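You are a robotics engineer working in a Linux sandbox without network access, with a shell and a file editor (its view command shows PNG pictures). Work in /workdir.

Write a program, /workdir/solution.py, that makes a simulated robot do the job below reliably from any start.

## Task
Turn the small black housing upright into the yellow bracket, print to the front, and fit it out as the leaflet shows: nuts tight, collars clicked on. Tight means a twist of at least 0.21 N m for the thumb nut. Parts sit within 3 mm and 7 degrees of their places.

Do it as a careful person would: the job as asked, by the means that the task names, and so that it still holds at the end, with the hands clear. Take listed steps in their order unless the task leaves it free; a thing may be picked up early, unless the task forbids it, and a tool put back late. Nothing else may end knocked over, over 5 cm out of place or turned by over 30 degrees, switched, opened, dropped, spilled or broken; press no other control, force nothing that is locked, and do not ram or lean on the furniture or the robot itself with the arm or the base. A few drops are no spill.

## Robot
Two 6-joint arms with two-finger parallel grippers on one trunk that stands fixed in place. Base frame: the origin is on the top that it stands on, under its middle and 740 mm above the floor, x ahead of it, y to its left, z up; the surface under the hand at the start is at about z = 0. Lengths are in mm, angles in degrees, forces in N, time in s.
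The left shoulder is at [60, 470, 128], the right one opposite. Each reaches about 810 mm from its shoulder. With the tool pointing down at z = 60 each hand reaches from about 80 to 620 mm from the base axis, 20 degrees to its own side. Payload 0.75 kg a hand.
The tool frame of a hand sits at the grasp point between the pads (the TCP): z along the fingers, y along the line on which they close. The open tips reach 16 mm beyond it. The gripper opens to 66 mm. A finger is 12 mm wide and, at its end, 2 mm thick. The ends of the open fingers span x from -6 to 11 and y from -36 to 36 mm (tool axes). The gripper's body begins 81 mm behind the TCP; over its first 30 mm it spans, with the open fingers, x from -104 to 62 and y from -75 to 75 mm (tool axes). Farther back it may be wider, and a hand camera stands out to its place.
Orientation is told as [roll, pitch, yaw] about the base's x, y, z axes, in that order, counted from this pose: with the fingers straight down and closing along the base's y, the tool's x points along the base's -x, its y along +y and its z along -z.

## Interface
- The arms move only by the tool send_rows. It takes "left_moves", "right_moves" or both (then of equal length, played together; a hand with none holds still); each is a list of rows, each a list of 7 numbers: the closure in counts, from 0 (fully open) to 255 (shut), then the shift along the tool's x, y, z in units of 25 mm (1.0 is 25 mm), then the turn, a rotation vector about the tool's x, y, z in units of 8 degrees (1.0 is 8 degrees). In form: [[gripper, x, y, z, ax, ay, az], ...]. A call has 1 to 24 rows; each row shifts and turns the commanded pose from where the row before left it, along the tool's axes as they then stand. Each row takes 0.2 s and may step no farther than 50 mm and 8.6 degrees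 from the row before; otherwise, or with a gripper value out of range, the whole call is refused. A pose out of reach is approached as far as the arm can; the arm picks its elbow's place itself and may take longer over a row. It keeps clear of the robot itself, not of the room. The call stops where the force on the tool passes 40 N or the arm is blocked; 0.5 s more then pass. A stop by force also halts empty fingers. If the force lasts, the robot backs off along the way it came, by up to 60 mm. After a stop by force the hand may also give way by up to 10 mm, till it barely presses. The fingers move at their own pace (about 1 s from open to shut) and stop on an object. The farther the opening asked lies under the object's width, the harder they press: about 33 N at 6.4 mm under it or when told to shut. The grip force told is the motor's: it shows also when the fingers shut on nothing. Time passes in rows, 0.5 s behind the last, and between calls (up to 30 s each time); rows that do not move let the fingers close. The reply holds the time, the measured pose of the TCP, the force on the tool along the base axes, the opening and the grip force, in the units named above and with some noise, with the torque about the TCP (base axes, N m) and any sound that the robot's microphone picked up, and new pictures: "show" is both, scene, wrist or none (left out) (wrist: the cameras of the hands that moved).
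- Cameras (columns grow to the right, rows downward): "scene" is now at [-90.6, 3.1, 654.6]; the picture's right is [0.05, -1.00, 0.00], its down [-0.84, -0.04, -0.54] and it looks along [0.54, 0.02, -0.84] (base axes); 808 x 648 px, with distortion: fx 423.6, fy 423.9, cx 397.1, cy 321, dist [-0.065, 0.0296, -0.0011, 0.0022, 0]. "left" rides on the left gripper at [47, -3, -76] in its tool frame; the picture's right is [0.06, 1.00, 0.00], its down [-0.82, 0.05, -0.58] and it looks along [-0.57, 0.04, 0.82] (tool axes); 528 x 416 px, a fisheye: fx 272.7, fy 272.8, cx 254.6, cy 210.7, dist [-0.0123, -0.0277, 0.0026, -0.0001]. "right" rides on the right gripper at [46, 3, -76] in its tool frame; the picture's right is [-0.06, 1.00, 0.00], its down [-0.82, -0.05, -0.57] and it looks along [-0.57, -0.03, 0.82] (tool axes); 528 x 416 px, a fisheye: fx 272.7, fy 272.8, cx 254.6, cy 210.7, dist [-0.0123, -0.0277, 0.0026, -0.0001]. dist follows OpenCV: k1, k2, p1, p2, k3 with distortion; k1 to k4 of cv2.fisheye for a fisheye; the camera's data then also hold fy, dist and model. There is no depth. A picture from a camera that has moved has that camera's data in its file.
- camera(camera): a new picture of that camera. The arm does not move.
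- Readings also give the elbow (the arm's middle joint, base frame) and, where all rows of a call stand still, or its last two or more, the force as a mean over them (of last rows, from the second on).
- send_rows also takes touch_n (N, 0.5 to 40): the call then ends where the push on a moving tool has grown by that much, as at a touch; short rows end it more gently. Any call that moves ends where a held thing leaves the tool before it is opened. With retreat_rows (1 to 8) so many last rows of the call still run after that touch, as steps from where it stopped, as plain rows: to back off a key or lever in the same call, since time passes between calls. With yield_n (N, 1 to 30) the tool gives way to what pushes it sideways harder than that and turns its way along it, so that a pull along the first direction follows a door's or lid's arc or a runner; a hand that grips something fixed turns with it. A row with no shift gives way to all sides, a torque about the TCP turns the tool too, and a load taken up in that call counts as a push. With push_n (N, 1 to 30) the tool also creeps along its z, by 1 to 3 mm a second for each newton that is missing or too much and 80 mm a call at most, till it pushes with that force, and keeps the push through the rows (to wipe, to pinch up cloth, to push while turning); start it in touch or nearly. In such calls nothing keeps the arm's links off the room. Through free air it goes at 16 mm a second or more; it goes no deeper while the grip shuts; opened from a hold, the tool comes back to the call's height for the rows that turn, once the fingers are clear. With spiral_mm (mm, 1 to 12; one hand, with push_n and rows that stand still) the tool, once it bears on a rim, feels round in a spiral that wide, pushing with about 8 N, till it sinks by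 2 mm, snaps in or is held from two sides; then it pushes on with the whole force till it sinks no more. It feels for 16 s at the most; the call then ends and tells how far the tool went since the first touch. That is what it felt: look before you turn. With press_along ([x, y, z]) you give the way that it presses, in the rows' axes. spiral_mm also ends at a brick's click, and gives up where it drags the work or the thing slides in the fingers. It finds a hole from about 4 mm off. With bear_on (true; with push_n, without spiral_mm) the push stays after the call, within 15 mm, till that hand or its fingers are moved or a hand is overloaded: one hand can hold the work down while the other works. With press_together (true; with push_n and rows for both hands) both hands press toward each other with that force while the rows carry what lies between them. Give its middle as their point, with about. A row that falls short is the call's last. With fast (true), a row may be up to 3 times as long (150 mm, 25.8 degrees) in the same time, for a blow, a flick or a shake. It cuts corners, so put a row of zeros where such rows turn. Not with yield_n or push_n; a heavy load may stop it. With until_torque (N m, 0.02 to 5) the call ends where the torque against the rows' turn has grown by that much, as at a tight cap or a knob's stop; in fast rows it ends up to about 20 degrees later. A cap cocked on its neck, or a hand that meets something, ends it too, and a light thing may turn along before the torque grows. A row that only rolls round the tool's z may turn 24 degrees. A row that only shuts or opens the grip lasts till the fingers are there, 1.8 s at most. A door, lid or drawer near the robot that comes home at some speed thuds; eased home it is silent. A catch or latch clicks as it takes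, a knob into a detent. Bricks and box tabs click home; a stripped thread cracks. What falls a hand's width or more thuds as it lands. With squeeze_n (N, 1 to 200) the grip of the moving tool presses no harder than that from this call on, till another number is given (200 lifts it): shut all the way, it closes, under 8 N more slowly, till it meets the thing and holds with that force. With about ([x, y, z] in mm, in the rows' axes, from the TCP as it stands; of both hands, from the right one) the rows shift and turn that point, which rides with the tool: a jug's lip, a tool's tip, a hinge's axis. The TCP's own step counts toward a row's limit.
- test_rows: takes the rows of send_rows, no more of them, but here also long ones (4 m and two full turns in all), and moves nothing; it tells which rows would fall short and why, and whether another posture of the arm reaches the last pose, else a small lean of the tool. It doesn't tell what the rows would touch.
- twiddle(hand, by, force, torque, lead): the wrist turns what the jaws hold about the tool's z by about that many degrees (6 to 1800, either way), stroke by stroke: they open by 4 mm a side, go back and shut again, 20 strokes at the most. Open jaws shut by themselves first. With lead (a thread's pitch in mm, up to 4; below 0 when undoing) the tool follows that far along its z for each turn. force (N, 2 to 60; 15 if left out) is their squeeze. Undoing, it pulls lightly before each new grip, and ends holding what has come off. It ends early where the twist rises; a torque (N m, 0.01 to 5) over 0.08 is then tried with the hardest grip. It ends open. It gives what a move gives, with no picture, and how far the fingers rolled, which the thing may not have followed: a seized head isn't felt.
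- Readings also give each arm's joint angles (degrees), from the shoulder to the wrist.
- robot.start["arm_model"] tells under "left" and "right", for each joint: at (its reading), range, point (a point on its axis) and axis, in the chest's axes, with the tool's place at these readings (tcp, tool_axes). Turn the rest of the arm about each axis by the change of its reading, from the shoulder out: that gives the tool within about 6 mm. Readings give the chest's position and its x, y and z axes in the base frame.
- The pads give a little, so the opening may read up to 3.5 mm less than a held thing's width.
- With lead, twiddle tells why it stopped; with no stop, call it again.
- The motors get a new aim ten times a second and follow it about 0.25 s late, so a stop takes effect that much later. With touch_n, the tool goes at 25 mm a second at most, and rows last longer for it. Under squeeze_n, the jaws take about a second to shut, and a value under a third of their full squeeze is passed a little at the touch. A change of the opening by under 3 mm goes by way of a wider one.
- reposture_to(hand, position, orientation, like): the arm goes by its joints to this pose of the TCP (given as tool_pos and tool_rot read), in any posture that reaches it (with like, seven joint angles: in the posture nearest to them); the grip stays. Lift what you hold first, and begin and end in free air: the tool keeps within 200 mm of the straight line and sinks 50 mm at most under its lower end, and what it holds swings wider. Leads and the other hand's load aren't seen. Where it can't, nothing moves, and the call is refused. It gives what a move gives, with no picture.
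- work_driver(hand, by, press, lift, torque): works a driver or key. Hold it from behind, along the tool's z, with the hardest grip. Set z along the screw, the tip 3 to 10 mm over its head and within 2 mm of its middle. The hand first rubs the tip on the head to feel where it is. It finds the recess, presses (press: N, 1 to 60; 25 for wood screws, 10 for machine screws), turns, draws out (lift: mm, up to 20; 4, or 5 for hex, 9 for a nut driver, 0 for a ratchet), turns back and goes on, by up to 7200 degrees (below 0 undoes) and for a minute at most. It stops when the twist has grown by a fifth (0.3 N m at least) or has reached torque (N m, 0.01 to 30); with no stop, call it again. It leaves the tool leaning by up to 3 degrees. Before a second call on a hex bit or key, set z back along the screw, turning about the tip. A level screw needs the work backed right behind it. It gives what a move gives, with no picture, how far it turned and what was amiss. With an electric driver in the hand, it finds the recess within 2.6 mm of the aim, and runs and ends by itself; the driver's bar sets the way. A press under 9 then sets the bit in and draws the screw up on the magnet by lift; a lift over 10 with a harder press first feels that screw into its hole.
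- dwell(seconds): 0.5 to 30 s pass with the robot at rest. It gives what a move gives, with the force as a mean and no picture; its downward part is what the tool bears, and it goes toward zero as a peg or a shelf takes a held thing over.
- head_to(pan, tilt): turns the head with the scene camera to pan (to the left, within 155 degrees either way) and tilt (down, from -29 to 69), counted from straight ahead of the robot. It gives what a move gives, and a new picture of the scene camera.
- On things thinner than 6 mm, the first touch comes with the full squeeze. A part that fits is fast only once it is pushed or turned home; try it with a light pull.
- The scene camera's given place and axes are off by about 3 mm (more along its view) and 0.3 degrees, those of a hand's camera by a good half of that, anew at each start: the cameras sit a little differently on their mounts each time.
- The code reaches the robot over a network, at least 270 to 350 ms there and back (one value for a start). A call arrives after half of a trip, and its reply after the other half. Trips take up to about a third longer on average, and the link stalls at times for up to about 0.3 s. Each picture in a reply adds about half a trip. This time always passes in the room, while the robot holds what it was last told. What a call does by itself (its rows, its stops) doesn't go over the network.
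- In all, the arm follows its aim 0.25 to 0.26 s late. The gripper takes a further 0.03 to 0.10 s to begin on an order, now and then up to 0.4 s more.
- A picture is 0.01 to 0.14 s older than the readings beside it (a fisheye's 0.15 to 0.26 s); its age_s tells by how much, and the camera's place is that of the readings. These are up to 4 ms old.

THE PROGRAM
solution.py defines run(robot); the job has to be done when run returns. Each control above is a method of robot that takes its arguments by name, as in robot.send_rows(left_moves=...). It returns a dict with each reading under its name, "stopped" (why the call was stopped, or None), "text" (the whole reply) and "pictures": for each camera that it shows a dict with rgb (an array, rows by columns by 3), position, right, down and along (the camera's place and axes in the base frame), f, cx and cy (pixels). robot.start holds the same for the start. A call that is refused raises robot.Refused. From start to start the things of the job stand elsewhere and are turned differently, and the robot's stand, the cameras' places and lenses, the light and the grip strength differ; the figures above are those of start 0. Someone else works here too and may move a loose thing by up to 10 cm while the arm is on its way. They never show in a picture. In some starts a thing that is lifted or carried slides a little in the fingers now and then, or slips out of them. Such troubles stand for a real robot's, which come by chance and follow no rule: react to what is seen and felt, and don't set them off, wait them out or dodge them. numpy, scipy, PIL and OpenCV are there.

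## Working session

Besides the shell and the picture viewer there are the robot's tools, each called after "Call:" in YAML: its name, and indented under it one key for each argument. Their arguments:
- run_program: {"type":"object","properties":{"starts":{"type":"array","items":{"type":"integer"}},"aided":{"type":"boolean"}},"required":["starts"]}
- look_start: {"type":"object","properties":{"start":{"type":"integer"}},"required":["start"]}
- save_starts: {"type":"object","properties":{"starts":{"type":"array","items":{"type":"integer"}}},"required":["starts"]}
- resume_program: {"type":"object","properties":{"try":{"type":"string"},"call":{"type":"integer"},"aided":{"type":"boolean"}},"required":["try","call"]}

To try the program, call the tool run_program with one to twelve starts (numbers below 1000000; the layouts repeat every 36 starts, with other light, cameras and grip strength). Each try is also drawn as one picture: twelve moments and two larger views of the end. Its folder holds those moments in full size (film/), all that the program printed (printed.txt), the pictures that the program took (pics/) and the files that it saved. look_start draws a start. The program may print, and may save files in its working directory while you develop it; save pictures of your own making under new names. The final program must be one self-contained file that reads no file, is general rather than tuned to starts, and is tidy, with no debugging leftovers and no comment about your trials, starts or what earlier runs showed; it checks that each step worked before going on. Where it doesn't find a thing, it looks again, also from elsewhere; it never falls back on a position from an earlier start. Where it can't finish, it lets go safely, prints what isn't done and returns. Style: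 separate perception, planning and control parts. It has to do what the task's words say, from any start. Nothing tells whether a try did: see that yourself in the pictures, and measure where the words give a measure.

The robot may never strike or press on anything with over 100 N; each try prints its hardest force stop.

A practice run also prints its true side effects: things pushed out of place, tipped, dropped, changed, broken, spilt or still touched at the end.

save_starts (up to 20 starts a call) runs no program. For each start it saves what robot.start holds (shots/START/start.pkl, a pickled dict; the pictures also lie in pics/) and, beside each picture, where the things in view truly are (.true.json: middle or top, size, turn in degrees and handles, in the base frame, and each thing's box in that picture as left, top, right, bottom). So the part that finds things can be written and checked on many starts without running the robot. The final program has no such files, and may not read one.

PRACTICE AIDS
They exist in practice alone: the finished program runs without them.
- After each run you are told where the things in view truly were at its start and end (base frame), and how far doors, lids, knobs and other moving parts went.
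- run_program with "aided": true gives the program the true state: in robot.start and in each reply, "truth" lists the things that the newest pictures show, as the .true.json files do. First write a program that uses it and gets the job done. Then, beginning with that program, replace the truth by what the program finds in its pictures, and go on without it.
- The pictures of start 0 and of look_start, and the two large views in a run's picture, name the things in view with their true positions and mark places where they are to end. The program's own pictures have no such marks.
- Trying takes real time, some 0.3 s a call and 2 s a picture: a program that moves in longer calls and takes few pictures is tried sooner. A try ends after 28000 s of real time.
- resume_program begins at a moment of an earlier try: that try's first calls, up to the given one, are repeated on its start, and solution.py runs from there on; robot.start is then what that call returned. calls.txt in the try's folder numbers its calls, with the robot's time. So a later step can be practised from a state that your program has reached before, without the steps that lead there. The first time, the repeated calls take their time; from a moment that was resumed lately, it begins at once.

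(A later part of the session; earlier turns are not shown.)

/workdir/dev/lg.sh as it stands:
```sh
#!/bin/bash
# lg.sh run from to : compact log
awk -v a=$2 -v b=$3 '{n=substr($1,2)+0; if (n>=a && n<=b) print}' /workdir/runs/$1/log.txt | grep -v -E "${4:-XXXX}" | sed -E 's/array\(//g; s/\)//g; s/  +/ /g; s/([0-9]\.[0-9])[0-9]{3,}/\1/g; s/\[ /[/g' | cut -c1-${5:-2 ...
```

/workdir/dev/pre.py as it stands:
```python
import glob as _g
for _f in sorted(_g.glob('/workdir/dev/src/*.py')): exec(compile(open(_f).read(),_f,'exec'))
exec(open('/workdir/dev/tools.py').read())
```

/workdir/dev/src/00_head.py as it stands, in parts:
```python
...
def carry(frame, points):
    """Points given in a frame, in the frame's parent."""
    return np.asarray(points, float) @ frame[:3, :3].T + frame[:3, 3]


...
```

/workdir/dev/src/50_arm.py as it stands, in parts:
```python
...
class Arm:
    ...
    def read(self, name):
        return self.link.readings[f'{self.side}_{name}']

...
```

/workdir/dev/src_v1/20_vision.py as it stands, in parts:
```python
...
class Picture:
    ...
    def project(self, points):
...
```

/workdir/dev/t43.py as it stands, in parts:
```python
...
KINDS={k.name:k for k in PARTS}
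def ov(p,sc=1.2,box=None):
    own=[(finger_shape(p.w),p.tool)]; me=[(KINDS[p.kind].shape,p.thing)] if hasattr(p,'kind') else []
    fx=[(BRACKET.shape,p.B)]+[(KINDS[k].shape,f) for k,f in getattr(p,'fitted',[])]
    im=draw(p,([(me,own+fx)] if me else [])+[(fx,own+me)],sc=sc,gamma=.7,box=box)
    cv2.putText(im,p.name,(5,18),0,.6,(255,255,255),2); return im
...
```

Call:
run_program:
  starts: [87,88,89,90,91,92]

```text
start 87: the program ran to its end; ended at 1578 s after 686 calls; force stops 0; side effects: none; picture: runs/032_start87/film.png
truly, at the start (base frame, mm): small black housing middle [272.0, 285.0, 19.0], turned -90.0 degrees; green spring middle [157.0, 164.0, 23.0], turned 162.0 degrees; white slider middle [429.0, 313.0, 7.0], turned 47.0 degrees; toe clamp middle [346.0, -54.0, 6.0], turned -101.0 degrees; grey hose spout middle [429.0, 228.0, 25.0], turned 8.0 degrees; toe clamp middle [210.0, -383.0, 6.0], turned 167.0 degrees; grey hose spout middle [374.0, 159.0, 25.0], turned -156.0 degrees; thumb nut middle [102.0, -218.0, 8.0], turned -54.0 degrees; orange collar middle [378.0, -195.0, 10.0], turned -97.0 degrees; thumb nut middle [251.0, -267.0, 8.0], turned -161.0 degrees; orange collar middle [435.0, -293.0, 10.0], turned -155.0 degrees; leaflet middle [607.0, 76.0, 133.0], turned -94.0 degrees
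truly, at the end (base frame, mm): small black housing middle [255.0, 51.0, 99.0], turned -90.0 degrees; green spring middle [157.0, 164.0, 23.0], turned 162.0 degrees; white slider middle [429.0, 313.0, 7.0], turned 47.0 degrees; toe clamp middle [256.0, -36.0, 66.0], turned -90.0 degrees; grey hose spout middle [429.0, 228.0, 25.0], turned 8.0 degrees; toe clamp middle [255.0, 138.0, 66.0], turned 88.0 degrees; grey hose spout middle [374.0, 159.0, 25.0], turned -156.0 degrees; thumb nut middle [254.0, 155.0, 80.0], turned -52.0 degrees; orange collar middle [378.0, -195.0, 10.0], turned -97.0 degrees; thumb nut middle [255.0, -55.0, 80.0], turned 35.0 degrees; orange collar middle [435.0, -293.0, 10.0], turned -155.0 degrees
Could not fit the left thumb nut: the thumb nut has slipped out of the fingers.
Could not fit the left thumb nut: it is not seen in its place.
Could not tighten the left thumb nut: it does not get tight.
Could not tighten the left thumb nut: the fingers have lost it.
Could not tighten the left thumb nut: the fingers have lost it.
Could not tighten the left thumb nut: the fingers have lost it.
Could not tighten the left thumb nut: it does not get tight.
Could not tighten the left thumb nut: the fingers have lost it.
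Could not tighten the left thumb nut: the fingers have lost it.
Not done: tighten the left thumb nut, fit the spring, fit the slider, fit the short spout, fit the tall spout, fit the short collar, fit the tall collar.

start 88: the program ran to its end; ended at 426 s after 167 calls; force stops 0; side effects: none; picture: runs/032_start88/film.png
truly, at the start (base frame, mm): small black housing middle [133.0, 251.0, 19.0], turned -101.0 degrees; green spring middle [162.0, 50.0, 23.0], turned -166.0 degrees; white slider middle [408.0, 268.0, 7.0], turned 146.0 degrees; toe clamp middle [318.0, -200.0, 6.0], turned -71.0 degrees; grey hose spout middle [295.0, -447.0, 25.0], turned 9.0 degrees; toe clamp middle [136.0, -356.0, 6.0], turned -88.0 degrees; grey hose spout middle [378.0, -63.0, 25.0], turned 119.0 degrees; thumb nut middle [82.0, -193.0, 8.0], turned -84.0 degrees; orange collar middle [466.0, -204.0, 10.0], turned -125.0 degrees; thumb nut middle [170.0, -276.0, 8.0], turned -54.0 degrees; orange collar middle [226.0, -399.0, 10.0], turned -121.0 degrees; leaflet middle [570.0, 87.0, 133.0], turned -83.0 degrees
truly, at the end (base frame, mm): small black housing middle [255.0, 1.0, 99.0], turned -90.0 degrees; green spring middle [162.0, 50.0, 23.0], turned -166.0 degrees; white slider middle [408.0, 268.0, 7.0], turned 146.0 degrees; toe clamp middle [255.0, -86.0, 66.0], turned -90.0 degrees; grey hose spout middle [295.0, -447.0, 25.0], turned 9.0 degrees; toe clamp middle [136.0, -356.0, 6.0], turned -88.0 degrees; grey hose spout middle [378.0, -63.0, 25.0], turned 119.0 degrees; thumb nut middle [82.0, -193.0, 8.0], turned -84.0 degrees; orange collar middle [466.0, -204.0, 10.0], turned -125.0 degrees; thumb nut middle [170.0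, -276.0, 8.0], turned -54.0 degrees; orange collar middle [226.0, -399.0, 10.0], turned -121.0 degrees
Could not fit the housing: the housing is not where it was.
Could not fit the left toe clamp: the arm was stopped on its way.
Could not fit the left toe clamp: the arm was stopped on its way.
Could not fit the left toe clamp: the arm was stopped on its way.
Could not fit the left toe clamp: the arm was stopped on its way.
Could not fit the left toe clamp: the arm was stopped on its way.
Could not fit the left toe clamp: the arm was stopped on its way.
Could not fit the left toe clamp: the arm was stopped on its way.
Not done: fit the left toe clamp, fit the right thumb nut, tighten the right thumb nut, fit the left thumb nut, tighten the left thumb nut, fit the spring, fit the slider, fit the short spout, fit the tall spout, fit the short collar, fit the tall collar.

start 89: the program ran to its end; ended at 1359 s after 682 calls; force stops 0; side effects: none; picture: runs/032_start89/film.png
truly, at the start (base frame, mm): small black housing middle [324.0, 314.0, 19.0], turned -91.0 degrees; green spring middle [377.0, 178.0, 23.0], turned -86.0 degrees; white slider middle [75.0, 153.0, 7.0], turned 175.0 degrees; toe clamp middle [449.0, -260.0, 6.0], turned 82.0 degrees; grey hose spout middle [245.0, -123.0, 25.0], turned 179.0 degrees; toe clamp middle [352.0, -74.0, 6.0], turned 77.0 degrees; grey hose spout middle [106.0, -256.0, 25.0], turned 148.0 degrees; thumb nut middle [148.0, -175.0, 8.0], turned 0.0 degrees; orange collar middle [482.0, -142.0, 10.0], turned -95.0 degrees; thumb nut middle [285.0, -180.0, 8.0], turned -62.0 degrees; orange collar middle [373.0, -234.0, 10.0], turned -120.0 degrees; leaflet middle [605.0, 123.0, 133.0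], turned -91.0 degrees
truly, at the end (base frame, mm): small black housing middle [255.0, 101.0, 99.0], turned -90.0 degrees; toe clamp middle [256.0, 13.0, 66.0], turned -90.0 degrees; grey hose spout middle [256.0, 71.0, 142.0], turned 47.0 degrees; toe clamp middle [256.0, 187.0, 66.0], turned 90.0 degrees; grey hose spout middle [255.0, 131.0, 197.0], turned 162.0 degrees; thumb nut middle [255.0, -5.0, 80.0], turned -49.0 degrees; orange collar middle [256.0, 131.0, 184.0], turned -50.0 degrees; thumb nut middle [255.0, 205.0, 80.0], turned -86.0 degrees; orange collar middle [255.0, 71.0, 129.0], turned 76.0 degrees
The cable guide is assembled.

start 90: the program ran to its end; ended at 1472 s after 789 calls; force stops 0; side effects: none; picture: runs/032_start90/film.png
truly, at the start (base frame, mm): small black housing middle [189.0, 315.0, 19.0], turned -81.0 degrees; green spring middle [411.0, 307.0, 23.0], turned -66.0 degrees; white slider middle [274.0, 497.0, 7.0], turned 126.0 degrees; toe clamp middle [10.0, -207.0, 6.0], turned -160.0 degrees; grey hose spout middle [424.0, 178.0, 25.0], turned -7.0 degrees; toe clamp middle [350.0, -68.0, 6.0], turned 61.0 degrees; grey hose spout middle [319.0, -340.0, 25.0], turned 145.0 degrees; thumb nut middle [131.0, -281.0, 8.0], turned -69.0 degrees; orange collar middle [456.0, -110.0, 10.0], turned -89.0 degrees; thumb nut middle [271.0, -208.0, 8.0], turned -18.0 degrees; orange collar middle [436.0, -263.0, 10.0], turned -57.0 degrees; leaflet middle [610.0, 120.0, 133.0], turned -88.0 degrees
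truly, at the end (base frame, mm): small black housing middle [255.0, 51.0, 99.0], turned -90.0 degrees; green spring middle [255.0, 81.0, 135.0], turned -95.0 degrees; white slider middle [256.0, 80.0, 164.0], turned 52.0 degrees; toe clamp middle [255.0, 137.0, 66.0], turned 90.0 degrees; grey hose spout middle [256.0, 21.0, 142.0], turned -28.0 degrees; toe clamp middle [254.0, -37.0, 66.0], turned -90.0 degrees; grey hose spout middle [255.0, 80.0, 197.0], turned 38.0 degrees; thumb nut middle [255.0, -55.0, 80.0], turned -118.0 degrees; orange collar middle [255.0, 81.0, 184.0], turned -163.0 degrees; thumb nut middle [255.0, 155.0, 80.0], turned -5.0 degrees; orange collar middle [255.0, 21.0, 129.0], turned -12.0 degrees
Could not fit the left thumb nut: the thumb nut is not where it was.
The cable guide is assembled.

start 91: the program ran to its end; ended at 1419 s after 742 calls; force stops 0; side effects: none; picture: runs/032_start91/film.png
truly, at the start (base frame, mm): small black housing middle [188.0, 259.0, 19.0], turned -99.0 degrees; green spring middle [261.0, -9.0, 23.0], turned 144.0 degrees; white slider middle [40.0, 297.0, 7.0], turned -120.0 degrees; toe clamp middle [353.0, -248.0, 6.0], turned 56.0 degrees; grey hose spout middle [223.0, -477.0, 25.0], turned 58.0 degrees; toe clamp middle [342.0, -365.0, 6.0], turned 110.0 degrees; grey hose spout middle [147.0, -243.0, 25.0], turned 2.0 degrees; thumb nut middle [10.0, -301.0, 8.0], turned -112.0 degrees; orange collar middle [119.0, -311.0, 10.0], turned -68.0 degrees; thumb nut middle [190.0, -292.0, 8.0], turned -90.0 degrees; orange collar middle [276.0, -307.0, 10.0], turned -70.0 degrees; leaflet middle [454.0, 70.0, 133.0], turned -103.0 degrees
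truly, at the end (base frame, mm): small black housing middle [155.0, 0.0, 99.0], turned -90.0 degrees; green spring middle [155.0, 31.0, 135.0], turned 132.0 degrees; white slider middle [155.0, 30.0, 164.0], turned 158.0 degrees; toe clamp middle [155.0, 87.0, 66.0], turned 90.0 degrees; grey hose spout middle [155.0, 30.0, 197.0], turned -5.0 degrees; toe clamp middle [156.0, -87.0, 66.0], turned -90.0 degrees; grey hose spout middle [155.0, -30.0, 142.0], turned 0.0 degrees; thumb nut middle [155.0, 105.0, 80.0], turned 151.0 degrees; orange collar middle [155.0, 30.0, 184.0], turned 142.0 degrees; thumb nut middle [155.0, -105.0, 80.0], turned -141.0 degrees; orange collar middle [155.0, -30.0, 129.0], turned -55.0 degrees
The cable guide is assembled.

start 92: the program ran to its end; ended at 1997 s after 892 calls; force stops 1, the hardest at 48 N; side effects: none; picture: runs/032_start92/film.png
truly, at the start (base frame, mm): small black housing middle [276.0, 219.0, 19.0], turned -95.0 degrees; green spring middle [294.0, 332.0, 23.0], turned -61.0 degrees; white slider middle [172.0, 354.0, 7.0], turned 159.0 degrees; toe clamp middle [167.0, -333.0, 6.0], turned 96.0 degrees; grey hose spout middle [38.0, -86.0, 25.0], turned 147.0 degrees; toe clamp middle [356.0, -35.0, 6.0], turned 125.0 degrees; grey hose spout middle [277.0, -235.0, 25.0], turned 11.0 degrees; thumb nut middle [198.0, -199.0, 8.0], turned -112.0 degrees; orange collar middle [344.0, -281.0, 10.0], turned -121.0 degrees; thumb nut middle [221.0, -363.0, 8.0], turned 116.0 degrees; orange collar middle [428.0, -375.0, 10.0], turned -69.0 degrees; leaflet middle [607.0, -10.0, 133.0], turned -94.0 degrees
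truly, at the end (base frame, mm): small black housing middle [255.0, 0.0, 99.0], turned -90.0 degrees; white slider middle [254.0, 29.0, 164.0], turned -127.0 degrees; toe clamp middle [255.0, -87.0, 66.0], turned -90.0 degrees; grey hose spout middle [69.0, -168.0, 14.0], turned -164.0 degrees; toe clamp middle [254.0, 88.0, 66.0], turned 90.0 degrees; grey hose spout middle [255.0, -30.0, 142.0], turned 35.0 degrees; thumb nut middle [255.0, 105.0, 80.0], turned -128.0 degrees; orange collar middle [344.0, -281.0, 10.0], turned -121.0 degrees; thumb nut middle [255.0, -105.0, 80.0], turned 95.0 degrees; orange collar middle [428.0, -375.0, 10.0], turned -69.0 degrees
Could not fit the short spout: there is no clear route.
Could not fit the short spout: the arm was stopped on its way.
Could not fit the short spout: the arm was stopped on its way.
Could not fit the short spout: the hose spout is not where it was.
Could not fit the short spout: a hose spout is not to be seen.
Could not fit the short spout: the hose spout is not where it was.
Could not fit the short spout: a hose spout is not to be seen.
Not done: fit the short spout, fit the tall spout, fit the short collar, fit the tall collar.
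```

```bash
cd /workdir/dev; grep -nE "TROUBLE|PLAN|! " ../runs/032_start88/log.txt | sed -E 's/array\(//g; s/\)//g; s/  +/ /g' | cut -c1-330 | head -40
```

```text
43:[32] PLAN housing [ 46.8 266.4 18.7] [('left', [ 0., -48., 0.], [ 70., 200., 0.], 9, ('left', [ 0., -10., 0.], [254.1, -0.5, 12. ], 7]
46:[35] TROUBLE fit the housing the housing is not where it was
49:[39] PLAN housing [111.1 252.7 18.7] [('left', [ 0., -48., 0.], [ 70., 200., 0.], 12, ('left', [ 0., -10., 0.], [254.1, -0.5, 12. ], 7]
64:[60] PLAN housing [ 69. 198.8 0. ] [('left', [ 0., -10., 0.], [254.1, -0.5, 12. ], 7]
110:[100] PLAN right toe clamp [ 317.4 -200.8 0. ] [('right', [180., 0., 0.], [254.2, -88.1, 60.6], 11]
145:[133] PLAN left toe clamp [ 136.4 -357.4 0. ] [('right', [180., 42., 0.], [ 110., -100., 0.], 41, ('left', [180., -22., 0.], [254. , 87.1, 60.6], 24]
146:[134] ! right hand out of reach, approached as far as the arm can: row 14 (row 14: the arm would meet the robot's body; short by 12.0 mm and 5.0 degrees
147:[134] TROUBLE fit the left toe clamp the arm was stopped on its way
149:[138] PLAN left toe clamp [ 136.4 -357.4 0. ] [('right', [180., 42., 0.], [ 110., -100., 0.], 66, ('left', [180., -22., 0.], [254. , 87.1, 60.6], 24]
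150:[139] ! right hand out of reach, approached as far as the arm can: row 14 (row 14: the arm would meet the robot's body; short by 16.0 mm and 6.0 degrees
151:[139] TROUBLE fit the left toe clamp the arm was stopped on its way
153:[143] PLAN left toe clamp [ 136.4 -357.4 0. ] [('right', [180., 42., 0.], [ 110., -100., 0.], 91, ('left', [180., -22., 0.], [254. , 87.1, 60.6], 24]
154:[144] ! right hand out of reach, approached as far as the arm can: row 14 (row 14: the arm would meet the robot's body; short by 14.0 mm and 6.0 degrees
155:[144] TROUBLE fit the left toe clamp the arm was stopped on its way
157:[148] PLAN left toe clamp [ 136.4 -357.4 0. ] [('right', [180., 42., 0.], [ 110., -100., 0.], 116, ('left', [180., -22., 0.], [254. , 87.1, 60.6], 24]
158:[149] ! right hand out of reach, approached as far as the arm can: row 14 (row 14: the arm would meet the robot's body; short by 11.0 mm and 5.0 degrees
159:[149] TROUBLE fit the left toe clamp the arm was stopped on its way
161:[153] PLAN left toe clamp [ 136.4 -357.4 0. ] [('right', [180., 42., 0.], [ 110., -100., 0.], 141, ('left', [180., -22., 0.], [254. , 87.1, 60.6], 24]
162:[154] ! right hand out of reach, approached as far as the arm can: row 14 (row 14: the arm would meet the robot's body; short by 11.0 mm and 4.0 degrees
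163:[154] TROUBLE fit the left toe clamp the arm was stopped on its way
165:[158] PLAN left toe clamp [ 136.4 -357.4 0. ] [('right', [180., 42., 0.], [ 110., -100., 0.], 166, ('left', [180., -22., 0.], [254. , 87.1, 60.6], 24]
166:[159] ! right hand out of reach, approached as far as the arm can: row 14 (row 14: the arm would meet the robot's body; short by 15.0 mm and 6.0 degrees
167:[159] TROUBLE fit the left toe clamp the arm was stopped on its way
169:[163] PLAN left toe clamp [ 136.4 -357.4 0. ] [('right', [180., 42., 0.], [ 110., -100., 0.], 192, ('left', [180., -22., 0.], [254. , 87.1, 60.6], 24]
170:[164] ! right hand out of reach, approached as far as the arm can: row 14 (row 14: the arm would meet the robot's body; short by 17.0 mm and 7.0 degrees
171:[164] TROUBLE fit the left toe clamp the arm was stopped on its way
```

```bash
cd /workdir/dev; grep -nE "TROUBLE|PLAN|! |SURVEY|SEARCH" ../runs/032_start92/log.txt | sed -E 's/array\(//g; s/\)//g; s/  +/ /g' | awk -F'[][]' '$2>440' | cut -c1-300 | head -60
```

```text
398:[460] SURVEY collar[ 429. -376.] collar[ 345. -281.] spring[293. 334.] spout[ 277. -236.] spout[ 35. -85.] slider[172. 357.] [516.3 -4.1]
399:[460] PLAN spring [292.9 333.6 0. ] [('left', [-30., 0., 0.], [253.9, 29.6, 154. ], 22]
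440:[501] SURVEY collar[ 429. -376.] collar[ 345. -281.] spout[ 277. -236.] spout[ 37. -85.] slider[172. 357.] [516.3 -4.1]
441:[501] PLAN slider [171.8 357.4 0. ] [('left', [-45., 22., 0.], [253.9, 29.6, 178.5], 22]
473:[536] SURVEY collar[ 429. -376.] collar[ 345. -281.] spout[ 277. -236.] spout[ 37. -85.] [514.8 -4.1]
474:[536] PLAN short spout [ 276.8 -235.6 0. ] [('right', [45., 0., 0.], [253.8, -30.4, 116.8], 4]
575:[628] ! right hand out of reach, approached as far as the arm can: row 1 (row 1: joint 5 at its end (1 is at the shoulder; short by 4.0 mm and 2.0 degrees
578:[629] ! right hand out of reach, approached as far as the arm can: row 1 (row 1: joint 5 at its end (1 is at the shoulder; short by 5.0 mm and 3.0 degrees
579:[630] ! right hand out of reach, approached as far as the arm can: row 1 (row 1: joint 5 at its end (1 is at the shoulder; short by 10.0 mm and 3.0 degrees
582:[631] ! right hand out of reach, approached as far as the arm can: row 1 (row 1: joint 5 at its end (1 is at the shoulder; short by 5.0 mm and 3.0 degrees
583:[632] ! right hand out of reach, approached as far as the arm can: row 1 (row 1: joint 5 at its end (1 is at the shoulder; short by 6.0 mm and 2.0 degrees
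586:[633] ! right hand out of reach, approached as far as the arm can: row 1 (row 1: joint 5 at its end (1 is at the shoulder; short by 8.0 mm and 2.0 degrees
587:[634] ! right hand out of reach, approached as far as the arm can: row 1 (row 1: joint 5 at its end (1 is at the shoulder; short by 11.0 mm and 2.0 degrees
590:[635] ! right hand out of reach, approached as far as the arm can: row 1 (row 1: joint 5 at its end (1 is at the shoulder; short by 5.0 mm and 2.0 degrees
591:[636] ! right hand out of reach, approached as far as the arm can: row 1 (row 1: joint 5 at its end (1 is at the shoulder; short by 7.0 mm and 1.0 degrees
598:[640] ! right hand out of reach, approached as far as the arm can: row 2 (row 2: joint 5 at its end (1 is at the shoulder; short by 11.0 mm and 0.0 degrees
599:[640] TROUBLE fit the short spout there is no clear route
600:[641] ! stopped in row 7 (right hand: the held thing left the tool; the commanded pose is now the measured one
603:[646] SURVEY collar[ 429. -376.] collar[ 345. -281.] spout[ 37. -85.] spout[347. -41.] [516.3 -4.1]
604:[646] PLAN short spout [ 36.9 -85.4 0. ] [('right', [ 75., -12., 0.], [253.8, -30.4, 116.8], 7]
632:[675] ! right hand out of reach, approached as far as the arm can: row 19 (row 19: joint 5 at its end (1 is at the shoulder; short by 9.0 mm and 0.0 degrees
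633:[675] TROUBLE fit the short spout the arm was stopped on its way
643:[692] SURVEY collar[ 429. -376.] collar[ 345. -281.] spout[ 67. -175.] spout[347. -41.] [516.3 -4.1]
644:[692] PLAN short spout [ 66.7 -174.9 0. ] [('right', [90., 0., 0.], [253.8, -30.4, 116.8], 7]
652:[695] PLAN short spout [346.9 -40.7 0. ] [('right', [30., 0., 0.], [253.8, -30.4, 116.8], 7]
653:[696] ! stopped in row 13 (right hand: the force on the tool passed its limit at 48 N (the readings are from after the stop; the commanded pose is now the m
654:[696] TROUBLE fit the short spout the arm was stopped on its way
656:[700] SURVEY collar[ 429. -376.] collar[ 345. -281.] spout[ 68. -169.]L spout[347. -41.] [516.3 -4.1]
657:[700] PLAN short spout [346.9 -40.7 0. ] [('left', [-45., -12., 0.], [253.8, -30.4, 116.8], 8]
664:[704] TROUBLE fit the short spout the hose spout is not where it was
667:[708] SURVEY collar[ 429. -376.] collar[ 345. -281.] spout[ 68. -169.]L [516.3 -4.1]
668:[708] SEARCH [346.9 -40.7 10. ] 109
670:[711] SEARCH [320. 0. 10.] 93
671:[711] SEARCH [-60. -40. 10.] 85
674:[715] SEARCH [ 320. -120. 10.] 49
676:[718] SEARCH [380. 60. 10.] 47
678:[722] SEARCH [320. 120. 10.] 45
680:[725] SEARCH [-60. 20. 10.] 43
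682:[729] SEARCH [ 380. -280. 10.] 32
684:[734] SEARCH [ 60. -20. 10.] 29
686:[737] SEARCH [60. 20. 10.] 28
688:[741] SEARCH [580. 220. 10.] 27
690:[745] SEARCH [-100. -40. 10.] 25
692:[750] SEARCH [ 620. -240. 10.] 18
695:[754] SEARCH [-20. 60. 10.] 17
697:[758] SEARCH [-20. -60. 10.] 15
699:[762] SEARCH [ 460. -400. 10.] 14
701:[765] SEARCH [620. 220. 10.] 13
703:[769] SEARCH [ 160. -540. 10.] 12
705:[773] SEARCH [ -60. -540. 10.] 11
707:[776] SEARCH [160. 540. 10.] 8
709:[780] SEARCH [-60. 540. 10.] 7
711:[783] SEARCH [-100. -540. 10.] 4
713:[788] SEARCH [-100. 540. 10.] 2
715:[794] TROUBLE fit the short spout a hose spout is not to be seen
718:[798] SURVEY collar[ 429. -376.] collar[ 345. -281.] spout[ 68. -169.]L spout[347. -40.] [516.3 -4.1]
719:[798] PLAN short spout [347.3 -39.8 0. ] [('right', [-45., 0., 0.], [253.8, -30.4, 116.8], 9]
726:[802] TROUBLE fit the short spout the hose spout is not where it was
729:[806] SURVEY collar[ 429. -376.] collar[ 345. -281.] spout[ 68. -169.]L [516.3 -4.1]
730:[806] SEARCH [347.3 -39.8 10. ] 109
```

```bash
cd /workdir/dev; grep -nE "TROUBLE|PLAN .*nut|! .*left the|TIGHT" ../runs/032_start87/log.txt | sed -E 's/array\(//g; s/\)//g; s/  +/ /g' | cut -c1-250 | head -40
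```

```text
208:[195] PLAN right thumb nut [ 250. -267.8 0. ] [('right', [45., 0., 0.], [253.6, -55.1, 80.1], 4]
273:[278] TIGHT 0.3564437995641675 2348.8668247227292
278:[282] PLAN left thumb nut [ 99.9 -218.7 0. ] [('right', [75., 0., 0.], [130., 0., 0.], 4, ('left', [-75., -12., 0.], [253.8, 155.1, 80.1], 7]
287:[292] ! stopped in row 13 (right hand: the held thing left the tool; the commanded pose is now the measured one
288:[292] TROUBLE fit the left thumb nut the thumb nut has slipped out of the fingers
291:[297] PLAN left thumb nut [ 75.6 -115.6 0. ] [('left', [-90., -12., 0.], [253.8, 155.1, 80.1], 7]
349:[351] TROUBLE fit the left thumb nut it is not seen in its place
413:[473] TIGHT 0.0 4451.609383746076
414:[473] TROUBLE tighten the left thumb nut it does not get tight
424:[492] TROUBLE tighten the left thumb nut the fingers have lost it
438:[512] TROUBLE tighten the left thumb nut the fingers have lost it
445:[526] TROUBLE tighten the left thumb nut the fingers have lost it
504:[644] TIGHT 0.0 4451.466038544243
505:[644] TROUBLE tighten the left thumb nut it does not get tight
519:[670] TROUBLE tighten the left thumb nut the fingers have lost it
526:[683] TROUBLE tighten the left thumb nut the fingers have lost it
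```

```bash
cd /workdir/dev; ./lg.sh 032_start87 282 380 "localise" 170 | head -110
```

```text
[282] SURVEY collar[435. -295.] collar[378. -197.] mb nut[100. -219.] spring[157. 165.] spout[430. 229.] spout[375. 160.] slider[431. 315.] [516.5 83.7]
[282] PLAN left thumb nut [99.9 -218.7 0. ] [('right', [75., 0., 0.], [130., 0., 0.], 4, ('left', [-75., -12., 0.], [253.8, 155.1, 80.1], 7]
[285] silhouettes [0.91]
[285] edges [(0.93, 64, [-0.5, -0.3, 0. , -0. , -0. , 0. ]]
[285] measure thumb nut [0.9 1.1 0. -0. -0. 0. ]
[286] lower 12 [-0.6 -4.1 -4.3] [0.2 1. -0.2]
[287] lower 4 [0.3 -0.7 0.2] [0.2 0.2 0. ]
[288] lower 0 [0.1 0.3 0.4] [-0.3 -0.2 -0.1]
[290] closed 28.4 [-0.1 -0.4 -0.2 -0.2 -0.4 -0. ]
[292] ! stopped in row 13 (right hand: the held thing left the tool; the commanded pose is now the measured one
[292] TROUBLE fit the left thumb nut the thumb nut has slipped out of the fingers
[297] patch [77.7 -117. ] thumb nut 0.85
[297] SURVEY collar[435. -295.] collar[378. -197.] mb nut[76. -116.] spring[157. 165.] spout[430. 229.] spout[375. 160.] slider[431. 315.] [516.5 83.7]
[297] PLAN left thumb nut [75.6 -115.6 0. ] [('left', [-90., -12., 0.], [253.8, 155.1, 80.1], 7]
[301] silhouettes [0.84, 0.84, 0.87, 0.9]
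[301] edges [(0.82, 63, [-0.9, -1.3, 0.4, -0. , -0. , 0. ], (0.82, 63, [-0.9, -1.3, 0.4, -0. , -0. , 0. ], (0.81, 48, [-0.3, 0.6, -0.2, 0. , -0. , 0.4], (0.71, 38, [-0.1,
[301] measure thumb nut [-0.9 1.5 0.4 -0. -0. 0. ]
[302] lower 12 [1.4 2.1 1.3] [-0. -0.1 -0.1]
[303] lower 4 [-0.4 -0.7 5.8] [-0.1 -2.3 0.1]
[304] lower 0 [-0.6 -3.1 7.1] [-0.1 -0.8 0.1]
[305] lower 0 [-0.7 -1.3 0.8] [-0. -0.2 -0.2]
[307] closed 28.8 [0.2 0.3 -1.4 0. 0.1 -0.3]
[311] load 0.68 [0.6 0. 1.9] [0. 1.1 -0. ]
[312] lower 27.5 [0.8 -0.6 -0.5] [0.3 0.4 -0.4]
[313] lower 21.5 [0.1 -0.9 -0.6] [-0.3 -0.2 -0.2]
[315] load 0.67 [1.3 -0.2 0.4] [0. 1.3 -0. ]
[316] lower 16.5 [-2.3 0.6 -3.1] [0.1 0.8 0.4]
[317] lower 12.5 [-0.5 0.3 -2. ] [-0. 0.2 -0.2]
[318] lower 6.5 [-0.3 0.1 0.9] [-0.1 -1.2 -0.1]
[318] feel 0 [-0.3 0.1 7.4] F [2.1, -3.8, 2.3]
[319] lower 1.8 [1. -2.2 2.8] [0.1 -0.8 -0. ]
[319] feel 0 [1. -2.2 4.7] F [-3.3, 2.4, 8.1]
[320] lower -2.0 [1.5 -3.4 4.8] [0.1 -1.3 -0. ]
[320] feel 0 [1.5 -3.4 2.8] F [-1.6, 0.0, 14.9]
[323] load 0.56 [2.4 -0.1 -2.4] [0.1 21.1 -0. ]
[323] home [-0.1 -0.7 5.6 15.7 9.4 0.1]
[323] NOT IN left thumb nut
[327] load 0.58 [2.8 -0. -3.9] [0.1 24.5 -0.1]
[328] lower 27.5 [1. 1.1 -0.3] [0.3 -0. 0.1]
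[329] lower 21.5 [1.6 0.4 1.4] [-0.4 -2.1 -0.1]
[331] load 0.61 [2.6 -0.1 -3.3] [0.1 23.4 -0.1]
[332] lower 16.5 [0.1 0.8 -1.2] [-0.2 0. -0.2]
[333] lower 12.5 [0.5 -0.9 -0.5] [-0.1 -0. -0.2]
[334] lower 8.0 [0.7 -0.8 -0.5] [-0. 0. 0.]
[334] feel 0 [0.7 -0.8 7.5] F [0.3, 0.4, 3.0]
[335] lower 2.0 [1.3 -2.5 5.4] [-0. -1. 0.2]
[335] feel 0 [1.3 -2.5 7.4] F [-2.2, 3.9, 11.3]
[337] lower 5.4 [0.3 -1. 2.1] [0.1 -1.4 0. ]
[337] feel 1 [0.3 -1. 7.6] F [1.3, -3.6, -0.3]
[338] lower 2.0 [1.8 -2.2 5.5] [-0.2 -1.2 0.1]
[338] feel 1 [1.8 -2.2 7.6] F [-2.1, 5.0, 5.1]
[340] lower 7.2 [2.4 -0.3 1.8] [-0.6 -2.2 -0.1]
[340] feel 2 [1.8 0.3 9. ] F [1.7, -3.2, 0.1]
[341] lower 3.5 [0.3 0.1 1.3] [0.2 -0.3 -0.1]
[341] feel 2 [-0.3 0.6 4.9] F [-2.2, 2.8, -1.7]
[342] lower -2.0 [0.1 0.2 3.3] [0. -0.2 -0.4]
[342] feel 2 [-0.5 0.7 1.3] F [-5.0, 0.2, 4.8]
[343] lower -2.0 [-0.1 0.7 1.8] [0.2 0. 0.4]
[343] feel 2 [-0.7 1.3 -0.2] F [-1.8, 0.0, 2.1]
[346] load 0.61 [4.7 -0. -3.3] [0.3 32.2 -0.1]
[346] home [-1.8 3.2 -1.2 7.6 5.1 0.4]
[351] in place 0.29 64 [-0.5 0.3 -0.2 0. 0. -0. ]
[351] confirm left thumb nut False
[351] TROUBLE fit the left thumb nut it is not seen in its place
[355] SURVEY collar[435. -295.] collar[378. -197.] spring[157. 165.] spout[430. 229.] spout[375. 160.] slider[431. 315.] [515. 83.7]
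[358] in place 0.63 54 [-1.4 -0.6 -0.2 0.1 -0. 0. ]
[358] confirm left thumb nut True
[358] TASK tighten the left thumb nut t 790.2 cpu 185
[358] strokes left 84.0 [114.2 6.4 2.9]
[362] lower 12 [-0.6 1.2 -0. ] [0.1 -0. 0.2]
[363] lower 4 [0.3 0.7 0. ] [-0.1 -0.2 -0. ]
[364] lower 0 [-0.5 -0.3 -1. ] [-0.2 0. -0. ]
[367] stroke 83 83 [1.1 -0.6 -0.3] 28.4 0.08 [2.7, -1.2, 1.4]
[369] stroke 167 84 [0.2 -1.2 -0.1] 28.7 0.09 [-0.2, 1.5, 3.3]
[371] stroke 251 84 [1.7 -0.2 -0.2] 28.2 0.07 [2.9, 1.2, 3.8]
[373] stroke 335 84 [0.3 -1.2 0.2] 28.8 0.07 [-0.8, 2.7, 3.8]
[375] stroke 419 84 [-0.8 -2.1 0.3] 28.4 0.07 [-0.9, 1.0, 4.4]
[377] stroke 503 84 [0.6 -1.1 -0.1] 28.7 0.01 [-0.9, 1.7, 1.5]
[379] stroke 587 84 [1.5 -0.7 -0.3] 28.6 0.07 [2.5, -0.2, 2.1]
```

```bash
cd /workdir/dev; ls ../runs/032_start87/ | tr '\n' ' ' | cut -c1-2500; cat t43.py
```

```text
calls.pkl calls.txt cp_calibrate_left_arm.pkl cp_calibrate_right_arm.pkl cp_find_bracket.pkl cp_fit_housing.pkl cp_fit_left_thumb_nut.pkl cp_fit_left_toe_clamp.pkl cp_fit_right_thumb_nut.pkl cp_fit_right_toe_clamp.pkl cp_take_stock.pkl cp_tighten_left_thumb_nut.pkl cp_tighten_right_thumb_nut.pkl film film.png k0005_scene.pkl k0008_cal.pkl k0011_cal.pkl k0014_cal.pkl k0017_cal.pkl k0021_cal.pkl k0024_cal.pkl k0027_cal.pkl k0030_cal.pkl k0032_scene.pkl k0035_measure.pkl k0043_load.pkl k0046_load.pkl k0056_measure.pkl k0064_load.pkl k0067_load.pkl k0071_load.pkl k0086_load.pkl k0091_after.pkl k0093_scene.pkl k0096_measure.pkl k0111_load.pkl k0115_load.pkl k0125_load.pkl k0130_after.pkl k0132_scene.pkl k0135_measure.pkl k0138_measure.pkl k0147_load.pkl k0160_measure.pkl k0174_load.pkl k0178_load.pkl k0188_load.pkl k0193_after.pkl k0195_scene.pkl k0198_measure.pkl k0207_load.pkl k0211_load.pkl k0220_load.pkl k0225_after.pkl k0282_scene.pkl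 k0285_measure.pkl k0297_scene.pkl k0301_measure.pkl k0311_load.pkl k0315_load.pkl k0323_load.pkl k0327_load.pkl k0331_load.pkl k0346_load.pkl k0351_after.pkl k0355_scene.pkl k0358_after.pkl log.txt pics printed.txt solution.py 
exec(open('pre.py').read())
KINDS={k.name:k for k in PARTS}
def ov(p,sc=1.2,box=None):
    own=[(finger_shape(p.w),p.tool)]; me=[(KINDS[p.kind].shape,p.thing)] if hasattr(p,'kind') else []
    fx=[(BRACKET.shape,p.B)]+[(KINDS[k].shape,f) for k,f in getattr(p,'fitted',[])]
    im=draw(p,([(me,own+fx)] if me else [])+[(fx,own+me)],sc=sc,gamma=.7,box=box)
    cv2.putText(im,p.name,(5,18),0,.6,(255,255,255),2); return im
if __name__=='__main__':
    ims=[]
    for a in sys.argv[1:]:
        if '_' in a: run=a; continue
        p=KP(sorted(glob.glob(f'/workdir/runs/{run}/k{int(a):04d}*'))[0])
        ims.append(ov(p) if p.fisheye else cv2.resize(p.rgb[:,:,::-1],(634,499),interpolation=cv2.INTER_AREA))
    while len(ims)%3 and len(ims)>3: ims.append(0*ims[0])
    cv2.imwrite('v.jpg',np.vstack([np.hstack(ims[i:i+3]) for i in range(0,len(ims),3)]))
```

```bash
cd /workdir/dev; cat > t59.py <<'EOF'
# zoomed raw + overlay crops round the thing
exec(open('t43.py').read().split("if __name__")[0])
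ims=[]
for a in sys.argv[1:]:
    if '_' in a: run=a; continue
    p=KP(sorted(glob.glob(f'/workdir/runs/{run}/k{int(a):04d}*'))[0])
    c=p.project(carry(p.thing,KINDS[p.kind].middle)[None])[0]
    x,y=int(np.clip(c[0],70,p.rgb.shape[1]-70)),int(np.clip(c[1],70,p.rgb.shape[0]-70))
    raw=cv2.resize(p.rgb[y-70:y+70,x-70:x+70,::-1],(350,350),interpolation=cv2.INTER_CUBIC)
    raw=np.uint8(255*(raw/255.)**.7)
    o=ov(p,2.5)[int((y-70)*2.5):int((y-70)*2.5)+350,int((x-70)*2.5):int((x-70)*2.5)+350]
    cv2.putText(raw,p.name,(5,18),0,.6,(255,255,255),2)
    ims.append(np.vstack([raw,o]))
cv2.imwrite('v.jpg',np.hstack(ims))
EOF
python3 t59.py 032_start87 285 301 311 351 358
```

```text
(no output)
```

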